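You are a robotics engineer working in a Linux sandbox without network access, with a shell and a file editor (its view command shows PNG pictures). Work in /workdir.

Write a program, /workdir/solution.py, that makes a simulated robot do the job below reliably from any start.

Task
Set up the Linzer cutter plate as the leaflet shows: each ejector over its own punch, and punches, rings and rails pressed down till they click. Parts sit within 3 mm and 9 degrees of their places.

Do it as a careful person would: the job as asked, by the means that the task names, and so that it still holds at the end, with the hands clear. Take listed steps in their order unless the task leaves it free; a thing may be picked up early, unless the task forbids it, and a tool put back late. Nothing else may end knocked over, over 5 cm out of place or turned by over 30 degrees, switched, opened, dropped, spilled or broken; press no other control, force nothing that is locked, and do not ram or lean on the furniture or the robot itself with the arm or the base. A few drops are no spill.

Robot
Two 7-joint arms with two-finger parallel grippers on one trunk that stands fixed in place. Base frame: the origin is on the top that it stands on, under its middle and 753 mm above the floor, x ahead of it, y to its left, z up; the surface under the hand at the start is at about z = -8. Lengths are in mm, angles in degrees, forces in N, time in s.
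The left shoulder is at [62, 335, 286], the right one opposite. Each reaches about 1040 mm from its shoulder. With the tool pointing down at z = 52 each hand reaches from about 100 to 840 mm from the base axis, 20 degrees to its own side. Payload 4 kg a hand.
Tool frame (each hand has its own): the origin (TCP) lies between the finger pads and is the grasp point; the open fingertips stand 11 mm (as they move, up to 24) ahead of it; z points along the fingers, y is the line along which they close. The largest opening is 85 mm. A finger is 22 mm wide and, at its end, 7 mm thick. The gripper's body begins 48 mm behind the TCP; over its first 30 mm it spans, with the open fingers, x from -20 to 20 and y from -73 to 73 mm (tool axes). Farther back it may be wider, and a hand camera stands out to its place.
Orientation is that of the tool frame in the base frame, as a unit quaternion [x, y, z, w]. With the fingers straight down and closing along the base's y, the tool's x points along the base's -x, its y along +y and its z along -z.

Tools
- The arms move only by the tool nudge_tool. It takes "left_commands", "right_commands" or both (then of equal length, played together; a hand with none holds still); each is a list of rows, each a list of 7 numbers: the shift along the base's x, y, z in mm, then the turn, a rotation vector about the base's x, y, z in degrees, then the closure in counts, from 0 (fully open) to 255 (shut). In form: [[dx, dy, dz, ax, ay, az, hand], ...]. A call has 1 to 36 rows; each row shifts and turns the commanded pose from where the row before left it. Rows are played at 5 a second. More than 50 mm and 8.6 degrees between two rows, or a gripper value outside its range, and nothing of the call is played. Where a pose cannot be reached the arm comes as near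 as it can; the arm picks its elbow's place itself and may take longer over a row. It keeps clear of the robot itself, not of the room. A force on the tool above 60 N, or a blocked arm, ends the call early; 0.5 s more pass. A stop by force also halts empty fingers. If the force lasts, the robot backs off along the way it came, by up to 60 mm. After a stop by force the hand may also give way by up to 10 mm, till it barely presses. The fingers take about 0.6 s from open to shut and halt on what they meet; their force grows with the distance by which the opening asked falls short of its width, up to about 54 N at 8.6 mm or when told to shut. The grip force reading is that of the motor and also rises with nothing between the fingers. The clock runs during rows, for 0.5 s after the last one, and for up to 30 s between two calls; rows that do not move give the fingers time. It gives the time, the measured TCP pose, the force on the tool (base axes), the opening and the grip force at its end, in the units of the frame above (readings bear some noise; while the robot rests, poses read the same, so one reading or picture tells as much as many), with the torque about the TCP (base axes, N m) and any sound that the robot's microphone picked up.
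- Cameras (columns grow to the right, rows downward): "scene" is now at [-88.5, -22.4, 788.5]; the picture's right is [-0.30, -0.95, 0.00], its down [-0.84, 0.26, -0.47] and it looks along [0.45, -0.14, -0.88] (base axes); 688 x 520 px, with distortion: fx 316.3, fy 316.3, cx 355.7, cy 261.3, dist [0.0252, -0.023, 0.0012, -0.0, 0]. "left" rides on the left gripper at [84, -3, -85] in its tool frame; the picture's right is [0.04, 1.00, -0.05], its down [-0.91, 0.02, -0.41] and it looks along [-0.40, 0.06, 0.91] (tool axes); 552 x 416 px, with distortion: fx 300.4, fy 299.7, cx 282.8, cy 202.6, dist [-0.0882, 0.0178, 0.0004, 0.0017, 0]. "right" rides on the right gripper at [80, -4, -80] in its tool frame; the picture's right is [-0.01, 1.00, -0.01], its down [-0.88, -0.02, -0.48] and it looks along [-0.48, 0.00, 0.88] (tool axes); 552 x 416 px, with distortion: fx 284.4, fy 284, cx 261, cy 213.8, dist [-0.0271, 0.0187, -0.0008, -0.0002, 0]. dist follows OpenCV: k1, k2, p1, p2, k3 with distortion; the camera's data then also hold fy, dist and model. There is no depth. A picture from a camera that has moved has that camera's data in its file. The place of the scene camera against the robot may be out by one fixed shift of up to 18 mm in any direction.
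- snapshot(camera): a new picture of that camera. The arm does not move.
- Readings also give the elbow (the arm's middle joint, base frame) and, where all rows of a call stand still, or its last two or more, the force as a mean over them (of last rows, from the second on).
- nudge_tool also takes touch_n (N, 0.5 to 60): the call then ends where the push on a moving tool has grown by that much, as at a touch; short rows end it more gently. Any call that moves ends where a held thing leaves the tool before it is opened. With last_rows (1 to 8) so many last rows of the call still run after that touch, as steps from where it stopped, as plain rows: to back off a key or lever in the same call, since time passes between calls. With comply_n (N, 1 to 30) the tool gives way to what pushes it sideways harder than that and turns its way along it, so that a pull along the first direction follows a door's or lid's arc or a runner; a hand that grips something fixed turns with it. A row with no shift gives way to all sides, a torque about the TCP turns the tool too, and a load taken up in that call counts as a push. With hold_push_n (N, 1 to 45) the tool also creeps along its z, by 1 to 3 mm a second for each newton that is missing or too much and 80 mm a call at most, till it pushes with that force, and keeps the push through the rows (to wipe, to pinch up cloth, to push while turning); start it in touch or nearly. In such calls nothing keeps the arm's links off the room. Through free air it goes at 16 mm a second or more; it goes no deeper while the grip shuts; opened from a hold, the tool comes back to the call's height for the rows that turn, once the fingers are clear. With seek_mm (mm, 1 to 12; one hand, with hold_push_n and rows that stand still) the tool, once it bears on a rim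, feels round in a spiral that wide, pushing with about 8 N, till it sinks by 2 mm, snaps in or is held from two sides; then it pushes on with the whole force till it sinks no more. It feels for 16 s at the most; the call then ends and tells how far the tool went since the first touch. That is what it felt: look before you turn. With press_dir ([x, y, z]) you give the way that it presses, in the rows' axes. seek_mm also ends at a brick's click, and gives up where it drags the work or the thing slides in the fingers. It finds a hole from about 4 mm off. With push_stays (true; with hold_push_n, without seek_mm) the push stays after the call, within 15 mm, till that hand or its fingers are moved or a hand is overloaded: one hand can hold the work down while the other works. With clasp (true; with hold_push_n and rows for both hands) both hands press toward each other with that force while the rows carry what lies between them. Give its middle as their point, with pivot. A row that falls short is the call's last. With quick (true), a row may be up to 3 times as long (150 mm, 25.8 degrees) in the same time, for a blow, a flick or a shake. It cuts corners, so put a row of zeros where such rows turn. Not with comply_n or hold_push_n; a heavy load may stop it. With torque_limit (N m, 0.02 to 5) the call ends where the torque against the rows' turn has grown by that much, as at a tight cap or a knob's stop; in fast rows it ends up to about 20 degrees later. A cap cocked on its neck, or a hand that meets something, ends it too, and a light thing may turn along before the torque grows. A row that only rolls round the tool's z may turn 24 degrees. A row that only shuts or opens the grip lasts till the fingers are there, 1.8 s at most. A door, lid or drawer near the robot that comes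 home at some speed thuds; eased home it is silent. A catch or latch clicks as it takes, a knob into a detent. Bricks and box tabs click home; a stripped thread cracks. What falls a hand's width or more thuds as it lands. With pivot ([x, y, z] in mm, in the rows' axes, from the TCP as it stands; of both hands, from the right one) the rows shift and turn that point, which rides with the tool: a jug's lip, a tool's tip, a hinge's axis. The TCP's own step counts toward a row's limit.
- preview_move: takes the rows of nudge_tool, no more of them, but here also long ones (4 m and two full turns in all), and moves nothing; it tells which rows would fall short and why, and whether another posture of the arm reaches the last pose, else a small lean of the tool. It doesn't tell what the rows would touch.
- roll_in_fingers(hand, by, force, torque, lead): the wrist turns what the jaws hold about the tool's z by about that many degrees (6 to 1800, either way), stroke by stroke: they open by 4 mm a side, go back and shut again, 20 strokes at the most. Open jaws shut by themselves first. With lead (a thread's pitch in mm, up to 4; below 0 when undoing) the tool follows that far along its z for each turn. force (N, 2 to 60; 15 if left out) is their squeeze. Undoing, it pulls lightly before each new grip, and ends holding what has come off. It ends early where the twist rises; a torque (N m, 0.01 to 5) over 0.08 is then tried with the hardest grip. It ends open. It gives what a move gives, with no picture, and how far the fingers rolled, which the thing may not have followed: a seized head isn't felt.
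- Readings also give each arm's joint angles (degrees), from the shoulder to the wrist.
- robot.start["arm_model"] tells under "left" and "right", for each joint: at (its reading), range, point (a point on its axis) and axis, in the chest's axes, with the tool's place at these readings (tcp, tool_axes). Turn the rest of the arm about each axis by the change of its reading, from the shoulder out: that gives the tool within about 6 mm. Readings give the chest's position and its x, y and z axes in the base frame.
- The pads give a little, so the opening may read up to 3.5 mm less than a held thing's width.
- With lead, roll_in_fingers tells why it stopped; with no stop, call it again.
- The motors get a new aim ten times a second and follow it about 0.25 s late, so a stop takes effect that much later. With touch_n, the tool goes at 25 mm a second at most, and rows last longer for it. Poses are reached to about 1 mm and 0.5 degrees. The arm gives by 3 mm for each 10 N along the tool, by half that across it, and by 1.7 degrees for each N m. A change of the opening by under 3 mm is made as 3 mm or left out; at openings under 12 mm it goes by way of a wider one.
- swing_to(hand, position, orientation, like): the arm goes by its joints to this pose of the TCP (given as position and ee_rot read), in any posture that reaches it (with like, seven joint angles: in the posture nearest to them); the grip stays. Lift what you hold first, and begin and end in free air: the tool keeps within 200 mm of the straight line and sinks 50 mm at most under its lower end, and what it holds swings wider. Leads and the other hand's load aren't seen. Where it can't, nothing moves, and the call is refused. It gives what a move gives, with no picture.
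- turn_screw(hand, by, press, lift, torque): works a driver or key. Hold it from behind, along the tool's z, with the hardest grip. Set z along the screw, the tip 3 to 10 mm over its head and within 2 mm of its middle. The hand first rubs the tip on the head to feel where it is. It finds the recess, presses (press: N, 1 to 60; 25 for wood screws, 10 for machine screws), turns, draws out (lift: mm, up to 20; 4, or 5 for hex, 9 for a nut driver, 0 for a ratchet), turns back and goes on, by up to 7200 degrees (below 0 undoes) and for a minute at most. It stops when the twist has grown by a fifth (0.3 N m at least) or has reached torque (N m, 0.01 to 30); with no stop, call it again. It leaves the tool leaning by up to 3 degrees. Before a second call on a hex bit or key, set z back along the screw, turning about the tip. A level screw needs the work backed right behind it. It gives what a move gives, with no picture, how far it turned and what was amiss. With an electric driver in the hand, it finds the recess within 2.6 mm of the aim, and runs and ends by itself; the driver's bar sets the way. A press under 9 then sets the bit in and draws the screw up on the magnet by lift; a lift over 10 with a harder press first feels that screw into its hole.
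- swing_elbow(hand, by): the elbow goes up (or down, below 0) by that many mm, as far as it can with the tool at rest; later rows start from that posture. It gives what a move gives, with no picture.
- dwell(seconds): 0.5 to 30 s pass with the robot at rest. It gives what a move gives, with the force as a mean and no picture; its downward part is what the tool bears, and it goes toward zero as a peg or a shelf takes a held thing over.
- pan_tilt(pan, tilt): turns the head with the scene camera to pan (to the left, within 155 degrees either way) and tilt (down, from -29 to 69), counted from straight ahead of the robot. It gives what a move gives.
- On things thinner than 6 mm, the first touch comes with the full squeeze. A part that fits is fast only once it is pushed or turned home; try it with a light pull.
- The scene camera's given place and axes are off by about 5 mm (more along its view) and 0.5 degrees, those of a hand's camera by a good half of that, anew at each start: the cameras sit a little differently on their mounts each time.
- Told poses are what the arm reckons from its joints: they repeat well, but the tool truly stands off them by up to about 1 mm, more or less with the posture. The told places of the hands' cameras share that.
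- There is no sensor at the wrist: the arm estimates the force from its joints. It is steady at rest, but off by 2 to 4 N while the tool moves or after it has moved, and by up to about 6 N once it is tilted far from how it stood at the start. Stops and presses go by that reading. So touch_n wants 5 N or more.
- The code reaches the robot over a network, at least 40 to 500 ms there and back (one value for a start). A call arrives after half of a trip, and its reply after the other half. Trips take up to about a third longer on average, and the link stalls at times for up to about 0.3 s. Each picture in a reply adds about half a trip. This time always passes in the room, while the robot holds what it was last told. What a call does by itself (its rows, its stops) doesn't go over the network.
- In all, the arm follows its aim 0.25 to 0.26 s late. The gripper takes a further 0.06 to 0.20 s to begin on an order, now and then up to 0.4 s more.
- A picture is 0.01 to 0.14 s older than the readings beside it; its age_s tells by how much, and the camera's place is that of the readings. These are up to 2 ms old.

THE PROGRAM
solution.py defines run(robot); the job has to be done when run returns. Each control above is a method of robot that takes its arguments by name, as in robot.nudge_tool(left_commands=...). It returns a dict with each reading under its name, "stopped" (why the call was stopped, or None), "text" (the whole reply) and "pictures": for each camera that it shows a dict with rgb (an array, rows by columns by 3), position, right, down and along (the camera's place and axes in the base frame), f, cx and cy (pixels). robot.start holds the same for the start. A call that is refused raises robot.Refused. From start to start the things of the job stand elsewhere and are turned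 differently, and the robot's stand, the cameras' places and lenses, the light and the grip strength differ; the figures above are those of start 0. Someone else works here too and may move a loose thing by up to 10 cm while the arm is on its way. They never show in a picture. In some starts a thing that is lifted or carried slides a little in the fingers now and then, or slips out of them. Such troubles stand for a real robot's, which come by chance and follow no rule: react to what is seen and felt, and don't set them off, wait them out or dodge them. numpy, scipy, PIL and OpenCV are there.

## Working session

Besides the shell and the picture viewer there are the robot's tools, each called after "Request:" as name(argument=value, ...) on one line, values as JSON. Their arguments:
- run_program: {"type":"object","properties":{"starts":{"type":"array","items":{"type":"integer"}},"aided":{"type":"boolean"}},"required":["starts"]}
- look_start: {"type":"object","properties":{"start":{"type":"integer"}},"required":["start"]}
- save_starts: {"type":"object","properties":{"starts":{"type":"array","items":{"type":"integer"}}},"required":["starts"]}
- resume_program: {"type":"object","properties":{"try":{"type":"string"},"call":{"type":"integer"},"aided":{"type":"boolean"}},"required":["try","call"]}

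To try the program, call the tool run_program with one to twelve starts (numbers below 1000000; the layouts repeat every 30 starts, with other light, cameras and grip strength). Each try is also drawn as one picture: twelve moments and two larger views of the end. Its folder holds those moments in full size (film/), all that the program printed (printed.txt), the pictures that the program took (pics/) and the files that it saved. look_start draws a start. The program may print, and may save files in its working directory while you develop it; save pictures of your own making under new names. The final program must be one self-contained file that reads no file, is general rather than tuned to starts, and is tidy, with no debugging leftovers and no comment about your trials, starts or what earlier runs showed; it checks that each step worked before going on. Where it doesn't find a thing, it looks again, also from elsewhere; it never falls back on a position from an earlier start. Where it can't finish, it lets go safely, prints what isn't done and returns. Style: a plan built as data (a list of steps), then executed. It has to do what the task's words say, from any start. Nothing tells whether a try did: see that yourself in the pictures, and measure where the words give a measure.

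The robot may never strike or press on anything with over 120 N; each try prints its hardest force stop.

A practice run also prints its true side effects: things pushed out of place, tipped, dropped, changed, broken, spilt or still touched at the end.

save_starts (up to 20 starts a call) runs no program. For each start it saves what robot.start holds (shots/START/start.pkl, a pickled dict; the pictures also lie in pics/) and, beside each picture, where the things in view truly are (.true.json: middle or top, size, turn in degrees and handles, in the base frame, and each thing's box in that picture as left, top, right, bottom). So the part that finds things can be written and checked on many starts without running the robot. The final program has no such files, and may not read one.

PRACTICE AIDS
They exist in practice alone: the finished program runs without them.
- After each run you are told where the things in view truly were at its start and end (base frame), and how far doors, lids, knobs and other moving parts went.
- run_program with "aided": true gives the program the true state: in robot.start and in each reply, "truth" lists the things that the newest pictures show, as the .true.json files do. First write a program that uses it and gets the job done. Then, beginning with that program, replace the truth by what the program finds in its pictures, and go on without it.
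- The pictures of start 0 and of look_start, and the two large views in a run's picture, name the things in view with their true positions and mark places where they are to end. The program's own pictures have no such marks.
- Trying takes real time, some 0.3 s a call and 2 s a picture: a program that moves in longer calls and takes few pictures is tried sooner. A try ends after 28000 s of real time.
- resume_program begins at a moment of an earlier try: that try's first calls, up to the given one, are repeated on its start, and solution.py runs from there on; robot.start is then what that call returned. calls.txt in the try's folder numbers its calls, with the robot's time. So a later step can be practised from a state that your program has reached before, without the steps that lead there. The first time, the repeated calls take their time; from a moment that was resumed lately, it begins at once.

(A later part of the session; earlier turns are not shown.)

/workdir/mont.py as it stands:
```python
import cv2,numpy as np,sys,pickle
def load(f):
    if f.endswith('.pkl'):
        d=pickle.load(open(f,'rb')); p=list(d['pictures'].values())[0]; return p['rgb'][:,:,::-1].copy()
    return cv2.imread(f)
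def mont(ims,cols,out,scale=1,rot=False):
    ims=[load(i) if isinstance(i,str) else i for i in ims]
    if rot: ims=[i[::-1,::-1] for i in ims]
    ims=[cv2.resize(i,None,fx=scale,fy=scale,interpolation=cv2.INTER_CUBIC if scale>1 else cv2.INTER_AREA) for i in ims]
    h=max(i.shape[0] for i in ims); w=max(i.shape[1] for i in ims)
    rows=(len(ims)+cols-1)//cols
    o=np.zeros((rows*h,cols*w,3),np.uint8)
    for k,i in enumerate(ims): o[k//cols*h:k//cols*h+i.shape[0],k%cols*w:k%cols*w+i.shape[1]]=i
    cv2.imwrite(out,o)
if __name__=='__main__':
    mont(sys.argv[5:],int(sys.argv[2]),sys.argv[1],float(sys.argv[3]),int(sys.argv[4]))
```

```bash
cd /workdir; cat runs/*start22/printed.txt | cut -c1-700
```

```text
{'stopped': None, 'text': 'left hand would fall short: row 1 (row 1: joint 4 at its end (1 is at the shoulder); short by 110.0 mm and 0.0 degrees; no clear posture reaches the last pose from here; it does with the tool turned by [0.0, 30.0, 0.0] degrees about the base axes)', 'left hand would fall short': 'row 1 (row 1: joint 4 at its end (1 is at the shoulder); short by 110.0 mm and 0.0 degrees; no clear posture reaches the last pose from here; it does with the tool turned by [0.0, 30.0, 0.0] degrees about the base axes)', 'truth': [{'name': 'star ejector', 'centre': [263.0, 16.0, -2.0], 'size': [46.0, 46.0, 16.0], 'yaw': -41.0, 'tilt': 0, 'foot_top_z': [-10.0, 6.0]}, {'name': 'heart ejecto
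{'stopped': None, 'text': 'left hand would fall short: row 2 (row 2: joint 6, 7 at its end (1 is at the shoulder); short by 1.0 mm and 5.0 degrees; another posture of the arm reaches the last pose)', 'left hand would fall short': 'row 2 (row 2: joint 6, 7 at its end (1 is at the shoulder); short by 1.0 mm and 5.0 degrees; another posture of the arm reaches the last pose)', 'truth': [{'name': 'star ejector', 'centre': [263.0, 16.0, -2.0], 'size': [46.0, 46.0, 16.0], 'yaw': -41.0, 'tilt': 0, 'foot_top_z': [-10.0, 6.0]}, {'name': 'heart ejector', 'centre': [206.0, 485.0, 6.0], 'size': [46.0, 46.0, 16.0], 'yaw': -72.0, 'tilt': 22, 'foot_top_z': [-12.0, 23.0]}, {'name': 'diamond ejector', 'centre
{'stopped': None, 'text': 'every row is in reach', 'every row is in reach': '', 'truth': [{'name': 'star ejector', 'centre': [263.0, 16.0, -2.0], 'size': [46.0, 46.0, 16.0], 'yaw': -41.0, 'tilt': 0, 'foot_top_z': [-10.0, 6.0]}, {'name': 'heart ejector', 'centre': [206.0, 485.0, 6.0], 'size': [46.0, 46.0, 16.0], 'yaw': -72.0, 'tilt': 22, 'foot_top_z': [-12.0, 23.0]}, {'name': 'diamond ejector', 'centre': [386.0, 414.0, 11.0], 'size': [46.0, 46.0, 16.0], 'yaw': -107.0, 'tilt': 0, 'foot_top_z': [2.0, 19.0]}, {'name': 'star punch', 'centre': [272.0, 173.0, 6.0], 'size': [28.0, 27.0, 31.0], 'yaw': 1.0, 'tilt': 0, 'foot_top_z': [-10.0, 22.0]}, {'name': 'fluted ring', 'centre': [305.0, -152.0, 18.0
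{'stopped': None, 'text': 'left hand would fall short: row 1 (row 1: the arm would meet the other arm; short by 113.0 mm and 0.0 degrees; no clear posture reaches the last pose from here)', 'left hand would fall short': 'row 1 (row 1: the arm would meet the other arm; short by 113.0 mm and 0.0 degrees; no clear posture reaches the last pose from here)', 'truth': [{'name': 'star ejector', 'centre': [263.0, 16.0, -2.0], 'size': [46.0, 46.0, 16.0], 'yaw': -41.0, 'tilt': 0, 'foot_top_z': [-10.0, 6.0]}, {'name': 'heart ejector', 'centre': [206.0, 485.0, 6.0], 'size': [46.0, 46.0, 16.0], 'yaw': -72.0, 'tilt': 22, 'foot_top_z': [-12.0, 23.0]}, {'name': 'diamond ejector', 'centre': [386.0, 414.0, 11
swing right [ 330 -480  300] err [ 0.4  0.  -0.1] [0. 0. 0.] None 16.0 [  61.    6.   99.  108.   -6.   73. -140.] [-3.  3.  0.  0. -3.  1.  4.]
swing left [330 200 300] err [ 0.  -0.1 -0.3] [-0.11 -0.11  0.11] None 4.0 [-49.  10. -84. 106.  11.  73. 142.] [-0.  0. -1.  0.  0. -0. -0.]
0 [330.2, 199.8, 299.8] [-0.001, 1.0, -0.001, 0.0] [3.6, -3.2, 0.7]
0 [330.2, 199.8, 299.8] [-0.001, 1.0, -0.001, 0.001] [3.6, -3.2, 0.7]
0.3 [330.2, 199.8, 299.8] [-0.001, 1.0, -0.001, 0.001] [3.6, -3.2, 0.7]
0.3 [330.2, 199.8, 299.8] [-0.001, 1.0, -0.001, 0.001] [3.6, -3.2, 0.7]
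0.3 [330.5, 200.4, 299.8] [-0.005, 1.0, -0.001, 0.001] [2.6, -1.8, 0.7]
-0.3 [330.5, 200.4, 299.8] [-0.005, 1.0, -0.001, 0.001] [2.6, -1.8, 0.8]
-0.3 [330.5, 200.4, 299.7] [-0.001, 1.0, -0.001, 0.001] [2.3, -1.5, 1.0]
-0.3 [329.5, 200.1, 299.7] [-0.001, 1.0, -0.001, 0.001] [2.6, -1.4, 1.1]
1 [330.5, 200.4, 299.7] [-0.005, 1.0, -0.001, 0.001] [2.9, -1.9, 0.7]
-1 [329.5, 200.2, 299.7] [-0.001, 1.0, -0.001, 0.001] [2.5, -1.3, 0.2]
5 [335.1, 205.2, 300.5] [-0.02, 1.0, -0.001, 0.001] [2.0, -1.6, -0.1]
-5 [330.2, 199.8, 299.7] [0.0, 1.0, -0.001, 0.001] [1.3, -1.0, -1.4]
swing left [424.  79. 151.] err [-0.43 -0.06 -0.45] [-0.21  0.15  0.15] None 3.9 [ 15.  42. -22.  82.   3.  75. 144.] [-0.  0. -0.  0.  0. -0. -0.]
swing left [388.  78. 111.] err [-0.29  0.37  0.33] [-0.11  0.23  0.11] None 3.1 [ 37.  29.   0. 109.  -0.  42. 143.] [-1. -0. -1.  0.  0.  0. -0.]
swing left [374.  86. 111.] err [-0.57 -0.19  0.43] [-0.08  0.08  0.08] None 6.0 [ 38.  27.   0. 112.  -0.  41.  52.] [-1.  0. -1.  0.  1.  0. -1.]
swing left [366.  72. 111.] err [ 0.09  0.53 -0.37] [-0.11  0.11 -0.23] None 6.1 [ 40.  28.   0. 112.  -0.  41. -40.] [-0.  0.  0.  0. -0. -0.  1.]
swing left [380.  64. 111.] err [ 0.07 -0.01  0.23] [-0.16 -0.    0.16] None 5.9 [  40.   29.    0.  109.   -0.   42. -130.] [ 1. -0.  2.  0. -1. -0.  1.]
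swing left [380.  20.  97.] err [ 0.07  0.02 -0.08] [-0.09  0.22  0.13] None 2.8 [  65.   47.   20.   84.    2.   70. -140.] [ 0.  0.  1. -0. -1.  0.  1.]
swing left [430.  78.  67.] err [-0.2   0.41  0.43] [ 0.05 -0.18  0.22] None 15.8 [ 16.  52. -19.  80.   2.  71. 148.] [-1.  0. -2.  0.  1. -0. -1.]
swing left [287.  19.  72.] err [0.31 0.19 0.29] [0.23 0.23 0.11] None 3.5 [ 54.  31.  -0. 117.   0.  32. 126.] [ 1.  0.  2. -0. -2.  0.  2.]
swing left [260.  40.  72.] err [ 0.41 -0.09 -0.11] [-0.08  0.08 -0.16] None 6.2 [ 55.  28.  -0. 123.   0.  29.  35.] [-0.  0.  0. -0. -0. -0.  1.]
swing left [239.  13.  72.] err [-0.21  0.51 -0.41] [-0.11  0.   -0.23] None 6.1 [ 60.  29.  -0. 120.   0.  30. -60.] [ 1. -0.  1.  0. -1. -0.  1.]
swing left [230. 488.  80.] err [0.01 0.29 0.09] [-0.23 -0.23  0.11] None 5.9 [ -43.   18.   -0.  143.    0.   19. -137.] [ 3. -0.  4.  0. -5.  0.  5.]
swing left [203. 509.  80.] err [ 0.31 -0.19  0.09] [ 0.    0.16 -0.08] None 13.2 [-82.  23. -39. 143.  37.  24. 101.] [-0.  0. -0. -0.  0.  0. -0.]
no ik left [182.31318396 482.08522424  79.70576457]
swing left [410. 417.  85.] err [0.21 0.19 0.49] [0.   0.   0.11] None 4.0 [-50.  39. -51. 119.  45.  44. 150.] [-0.  0. -0. -0.  0.  0. -0.]
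swing left [383. 438.  85.] err [ 0.11 -0.19 -0.01] [ 0.    0.16 -0.16] None 3.7 [-19.  26.  -0. 124.   0.  30. 109.] [-1.  0. -1. -0.  1.  0. -1.]
swing left [362. 411.  85.] err [ 0.19  0.31 -0.11] [-0.11  0.    0.11] None 6.0 [-15.  23.  -0. 129.   0.  28.  15.] [-0. -0.  0. -0. -0.  0.  0.]
swing left [296. 176.  80.] err [ 0.01 -0.01 -0.01] [ 0.23  0.   -0.11] None 6.3 [  6.  26. -34. 134.  32.  28. 113.] [-1.  1. -2. -0.  2.  1. -2.]
swing left [269. 197.  80.] err [-0.19  0.21 -0.51] [ 0.    0.   -0.08] None 4.2 [ 32.  19.  -0. 140.   0.  21.  58.] [ 0.  0.  0.  0. -1. -0.  1.]
swing left [248. 170.  80.] err [-0.31  0.01 -0.31] [-0.11  0.   -0.11] None 6.3 [ 40.  19.  -0. 140.   0.  20. -40.] [ 1. -0.  2.  0. -2. -0.  2.]
swing left [275. 149.  80.] err [ 0.09 -0.01  0.09] [-0.08 -0.08 -0.16] None 5.9 [  40.   22.   -0.  135.    0.   24. -130.] [ 1. -0.  2.  0. -2. -0.  2.]
swing left [275. 120.  63.] err [-0.11  0.02  0.11] [-0.19 -0.   -0.  ] None 3.0 [  74.   39.   24.  115.    0.   49. -143.] [ 1.  0.  1.  0. -1. -0.  1.]
swing left [306. 539.  80.] err [0.11 0.39 0.49] [-0.23  0.23  0.  ] None 6.5 [ -41.   25.   -0.  128.    0.   28. -139.] [ 1.  0.  1. -0. -1.  0.  1.]
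swing left [279. 560.  80.] err [ 0.21 -0.39 -0.21] [-0.08 -0.08  0.16] None 13.7 [-71.  28. -32. 128.  29.  31. 107.] [-0.  0. -0.  0.  0.  0. -0.]
swing left [258. 533.  80.] err [-0.01 -0.19 -0.21] [ 0.    0.11 -0.23] None 4.5 [-46.  22.  -0. 134.   0.  24.  46.] [-0.  0. -0. -0.  0.  0. -0.]
swing left [285. 512.  80.] err [-0.31  0.09 -0.11] [-0.08 -0.08 -0.16] None 6.2 [-39.  22.  -0. 133.   0.  24. -51.] [ 0. -0.  0.  0. -1. -0.  1.]
no ik left [284.91477576 483.38305207  62.78962736]
swing left [378. 466.  88.] err [-0.59 -0.31 -0.21] [ 0.11 -0.11 -0.23] None 5.5 [   0.   28.   31.  124.  -25.   35. -131.] [-0. -0. -0.  0. -0. -0.  0.]
swing left [351. 487.  88.] err [-0.59  0.21 -0.51] [-0.   -0.16  0.16] None 12.5 [-52.  28. -32. 125.  27.  33.  91.] [-1.  0. -0.  0.  0. -0. -0.]
swing left [330. 460.  88.] err [ 0.09  0.21 -0.51] [0. 0. 0.] None 4.7 [-26.  22.  -0. 131.   0.  27.  26.] [-0.  0. -0. -0.  0. -0. -0.]
swing left [357. 439.  88.] err [ 0.59  0.39 -0.11] [ 0.   -0.16 -0.16] None 6.2 [-20.  23.  -0. 128.   0.  29. -70.] [ 2. -0.  3.  0. -2. -0.  2.]
swing left [357. 410.  71.] err [-0.01  0.02  0.11] [0.07 0.18 0.29] None 5.2 [   9.   30.    0.  133.   51.   32. -147.] [ 2. -0.  3. -0. -2. -1.  2.]
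swing left [330 480 300] err [ 0.8 -0.2  0.6] [0.23 0.11 0.  ] None 4.0 [ -29.    1.    0.  107.   -0.   72. -151.] [ 6. -0.  5.  0.  0.  0. -0.]
100 52.5 0.0
130 41.3 0.2
160 31.4 0.0
190 21.1 0.0
220 11.2 0.1
255 0.0 52.1
0 85.1 0.2
swing right [414.  95. 153.] err [-0.23  0.06 -0.5 ] [-0.15 -0.08 -0.21] None 15.3 [ 43.  51.   0.  58. -13.  86. 140.] [-1.  0. -2.  0.  1. -0. -1.]
swing right [379.  92. 111.] err [-0.35  0.29 -0.2 ] [-0.23  0.    0.  ] None 3.0 [ 53.  41.  -0.  85.   0.  54. 127.] [ 1.  0.  1. -0. -1.  0.  1.]
swing right [360.  77. 111.] err [ 0.21  0.15 -0.  ] [ 0.08 -0.08  0.16] None 15.0 [  53.   38.   -0.   90.    0.   51. -143.] [ 2. -0.  3.  0. -2. -0.  2.]
swing right [375.  58. 111.] err [-0.05  0.21  0.1 ] [-0.11  0.11  0.11] None 6.0 [ 51.  38.  -0.  92.   0.  51. -51.] [-1.  0. -1. -0.  1.  0. -1.]
swing right [394.  73. 111.] err [-0.31  0.05  0.3 ] [-0.08 -0.08 -0.16] None 5.9 [50. 40. -0. 87.  0. 53. 40.] [-1.  0. -1. -0.  1.  0. -1.]
swing right [394.  28. 100.] err [-0.41 -0.16 -0.01] [-0.09 -0.06 -0.1 ] None 3.2 [ 16.  36. -26. 112. -16.  20.  69.] [-1.  0. -1. -0.  2. -0. -2.]
swing right [422.  90.  70.] err [-0.43  0.15 -0.32] [-0.09  0.18  0.14] None 5.2 [ 40.  61.   0.  56. -16.  83. 144.] [-1.  0. -3. -0.  3. -0. -1.]
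swing right [ 320. -137.   91.] err [-0.47 -0.06 -0.16] [ 0.   -0.11  0.11] None 4.6 [ 36.  23.  -0. 127.   0.  30. 144.] [ 0. -0.  0.  0. -0. -0.  0.]
swing right [ 290. -137.   91.] err [ 0.46  0.23 -0.36] [-0.   -0.16  0.16] None 15.1 [  40.   21.    0.  131.    0.   28. -130.] [ 2.  0.  3.  0. -2. -0.  2.]
swing right [ 290. -167.   91.] err [ 0.37  0.16 -0.06] [-0.23  0.    0.  ] None 4.7 [  7.  24. -36. 133.  29.  30. -66.] [ 1. -0.  2. -0. -1. -0.  1.]
swing right [ 340. -329.   87.] err [0.33 0.24 0.14] [0.23 0.   0.23] None 5.7 [  29.   23.   37.  135.  -29.   29. -148.] [ 1.  0.  1. -0. -1.  0.  1.]
swing right [ 310. -329.   87.] err [-0.24  0.23  0.04] [-0.   -0.16  0.  ] None 4.8 [ -31.   23.  -39.  138.   32.   27. -125.] [ 1. -1.  1.  0. -1. -1.  1.]
swing right [ 310. -359.   87.] err [-0.03 -0.14  0.14] [ 0.11  0.11 -0.11] None 6.2 [-37.  23. -39. 138.  32.  27. -28.] [-1.  0. -1. -0.  1.  0. -1.]
swing right [ 271. -211.   91.] err [0.43 0.24 0.04] [-0.23 -0.23 -0.11] None 8.6 [ -4.  22. -41. 139.  32.  27. 116.] [-1.  1. -2. -0.  2.  1. -2.]
swing right [ 241. -211.   91.] err [ 0.56  0.23 -0.26] [-0.   -0.16 -0.16] None 13.3 [  33.   14.    0.  145.    0.   21. -123.] [ 2.  0.  3.  0. -2. -0.  1.]
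no ik right [ 241.12711185 -240.65910304   90.96180701]
swing right [ 373. -182.  142.] err [-0.18 -0.18  0.2 ] [ 0.11 -0.11 -0.34] None 14.2 [ -4.  23. -37. 118.  20.  45. 134.] [-1.  0. -1.  0.  1.  0. -1.]
swing right [ 360. -205.  142.] err [-0.02  0.22 -0.2 ] [-0.24  0.08  0.32] None 13.7 [  22.   16.    0.  123.   -0.   41. -112.] [ 2.  0.  2. -0. -1.  0.  1.]
swing right [ 383. -218.  142.] err [ 0.48 -0.22 -0.2 ] [0.   0.23 0.23] None 5.1 [-10.  23. -38. 119.  20.  44. -40.] [ 2. -1.  3. -0. -2. -0.  2.]
swing right [ 419. -188.  142.] err [ 0.12  0.22 -0.7 ] [ 0.11  0.11 -0.23] None 10.4 [ -3.  27. -33. 111.  19.  47. 139.] [-1.  0. -1. -0.  1.  0. -1.]
swing right [ 406. -211.  142.] err [-0.12  0.32 -0.5 ] [-0.08 -0.08  0.08] None 13.8 [  19.   21.    0.  116.   -0.   44. -109.] [ 2. -0.  2.  0. -1. -0.  1.]
swing right [ 429. -224.  142.] err [-0.02 -0.22  0.3 ] [-0.23  0.11  0.  ] None 6.1 [ 16.  23.   0. 112.  -0.  45. -16.] [-1.  0. -2. -0.  1.  0. -1.]
swing right [ 330 -480  300] err [0.  0.  0.1] [0.   0.   0.11] None 7.4 [  61.    6.   99.  108.   -6.   73. -140.] [-3.  3.  1.  0. -3.  1.  4.]
100 51.8 0.0
130 41.9 0.0
160 32.0 0.2
190 22.1 0.0
220 11.2 0.1
255 0.0 54.3
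0 85.1 0.0
341.25465750694275 57
```

```bash
cd /workdir; python3 - <<'E'
from mont import *
D=pickle.load(open('runs/004_start22/views.pkl','rb'))
def proj(p,X):
    R=np.array([p['right'],p['down'],p['along']]); c=R@(np.array(X)-p['position'])
    return int(p['f']*c[0]/c[2]+p['cx']),int(p['fy']*c[1]/c[2]+p['cy'])
ims=[]
for n in ['star punch','heart punch','diamond punch']:
    for v in [v for v in D['views'] if v['tag']==n+'0'][:4]:
        u,w=proj(v['pic'],D['truth'][n][0]['centre'])
        ims.append(v['pic']['rgb'][w-48:w+48,u-48:u+48,::-1])
mont(ims,4,'v/a.png',4,True)
mont([v['pic']['rgb'][:,:,::-1] for v in D['views'] if v['tag']=='gap'][:6],3,'v/b.png',.8,True)
E
```

```text
(no output)
```

View /workdir/v/a.png

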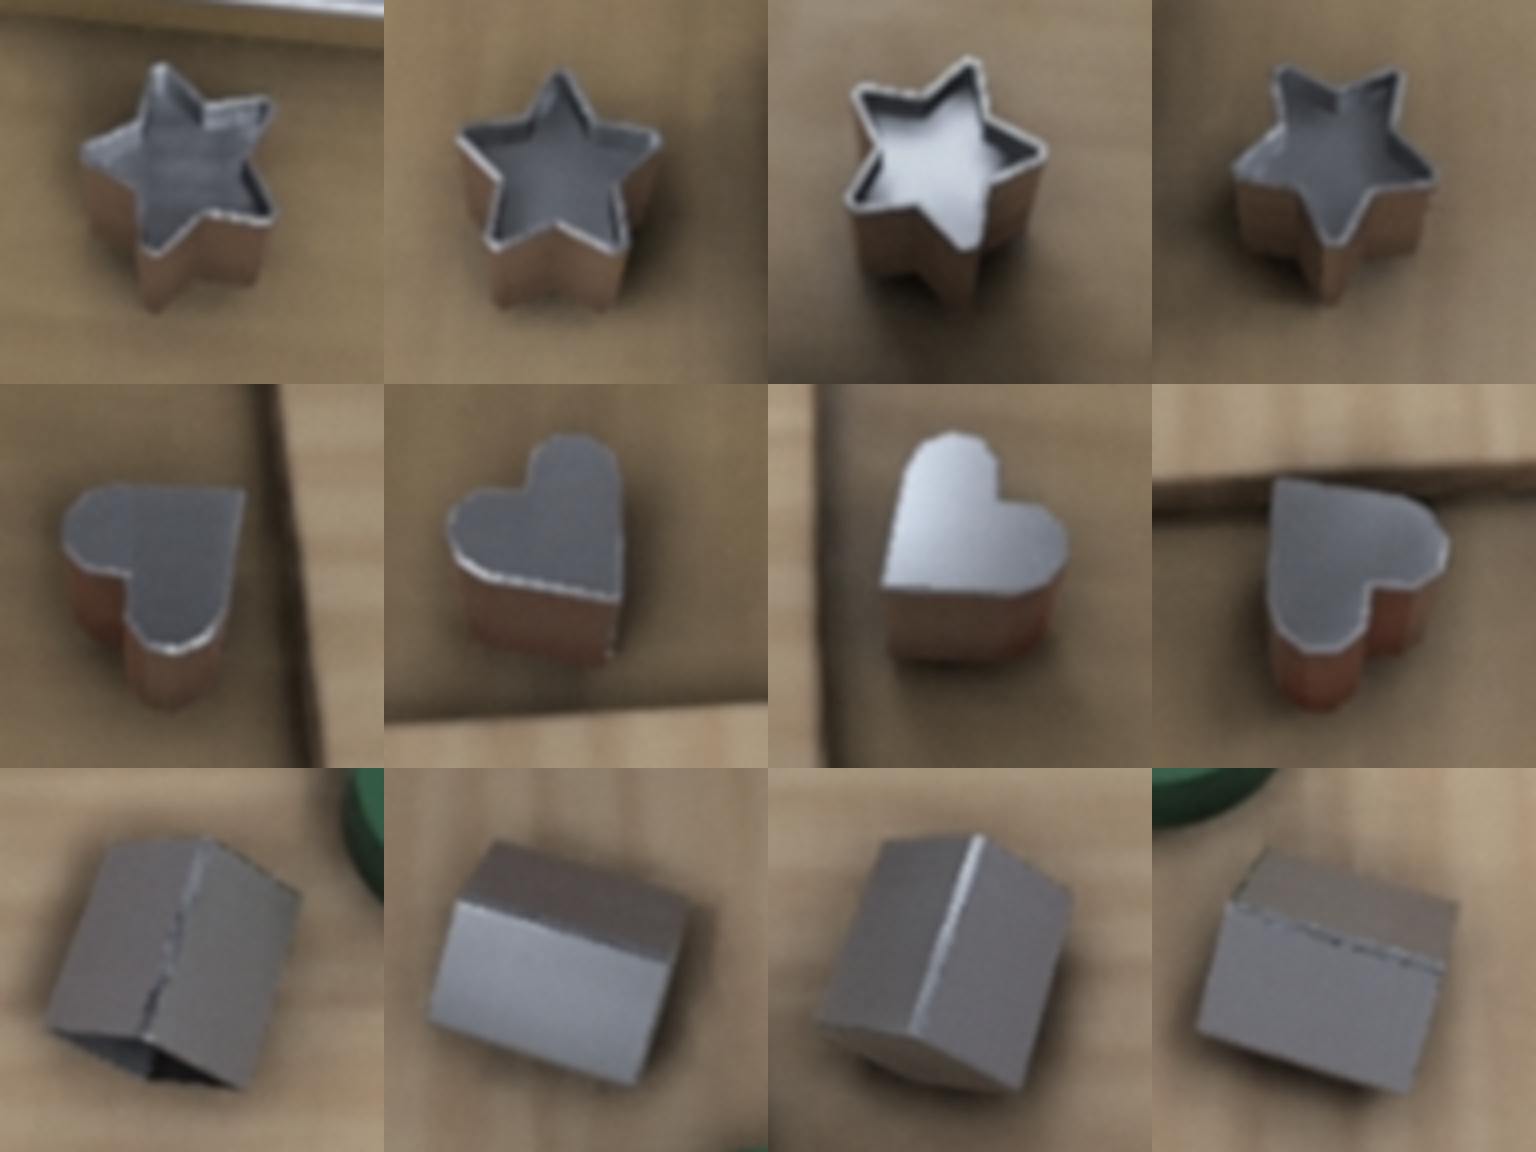

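View /workdir/v/b.png

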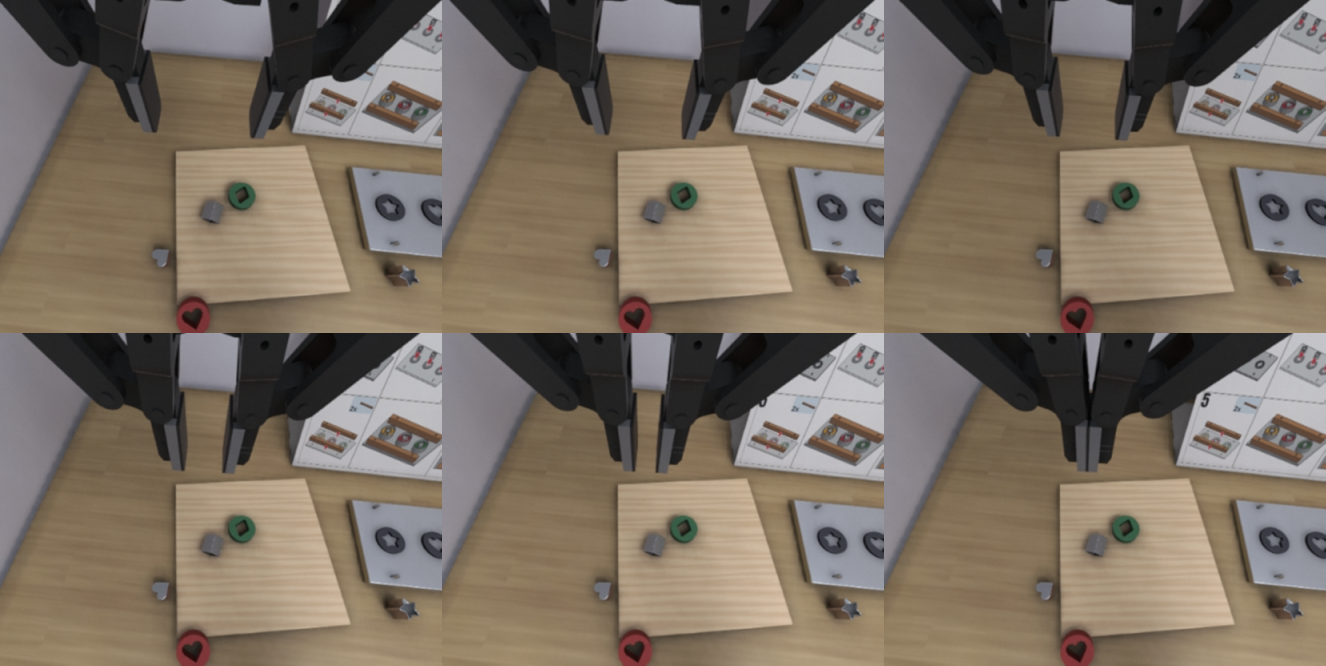

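```bash
cd /workdir; cat > meas0.py <<'E'
import pickle,numpy as np,cv2
from mont import mont
D=pickle.load(open('runs/004_start22/views.pkl','rb'))
def proj(p,X):
    R=np.array([p['right'],p['down'],p['along']]); c=(X-p['position'])@R.T
    x,y=c[...,0]/c[...,2],c[...,1]/c[...,2]; k1,k2,p1,p2,k3=p['dist']; r=x*x+y*y; g=1+r*(k1+r*(k2+r*k3))
    return np.stack([p['f']*(x*g+2*p1*x*y+p2*(r+2*x*x))+p['cx'],p['fy']*(y*g+p1*(r+2*y*y)+2*p2*x*y)+p['cy']],-1)
def ortho(p,c,yaw,z,w,h,res):
    u,v=np.meshgrid(np.arange(-w,w,res),np.arange(h,-h,-res)); a=np.radians(yaw)
    X=np.stack([c[0]+u*np.cos(a)-v*np.sin(a),c[1]+u*np.sin(a)+v*np.cos(a),0*u+z],-1)
    m=proj(p,X).astype(np.float32); return cv2.remap(p['rgb'][:,:,::-1],m[...,0],m[...,1],cv2.INTER_CUBIC)
if __name__=='__main__':
    t=D['truth']['cutter plate'][0]; print(t)
    V=[v for v in D['views'] if v['tag']=='cutter plate']
    a=cv2.resize(V[6]['pic']['rgb'][::-1,::-1,::-1][130:400],None,fx=3,fy=3,interpolation=cv2.INTER_CUBIC)
    b=cv2.resize(V[8]['pic']['rgb'][::-1,::-1,::-1][130:400],None,fx=3,fy=3,interpolation=cv2.INTER_CUBIC)
    cv2.imwrite('v/a.png',np.vstack([a,b]))
E
python3 meas0.py; ls runs/004_start22/film | head -3; python3 -c "
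import cv2,glob
f=sorted(glob.glob('/workdir/runs/004_start22/film/*'));print(cv2.imread(f[0]).shape,cv2.imread('/workdir/runs/004_start22/film.png').shape)
from mont import *
mont([f[1],f[7]],2,'v/b.png',1)"
```

```text
{'name': 'cutter plate', 'centre': [377.0, 75.0, 5.0], 'size': [259.0, 151.0, 30.0], 'yaw': -93.0, 'tilt': 0, 'foot_top_z': [-10.0, 21.0]}
00_0s.png
01_27s.png
02_51s.png
(400, 640, 3) (1000, 1280, 3)
```

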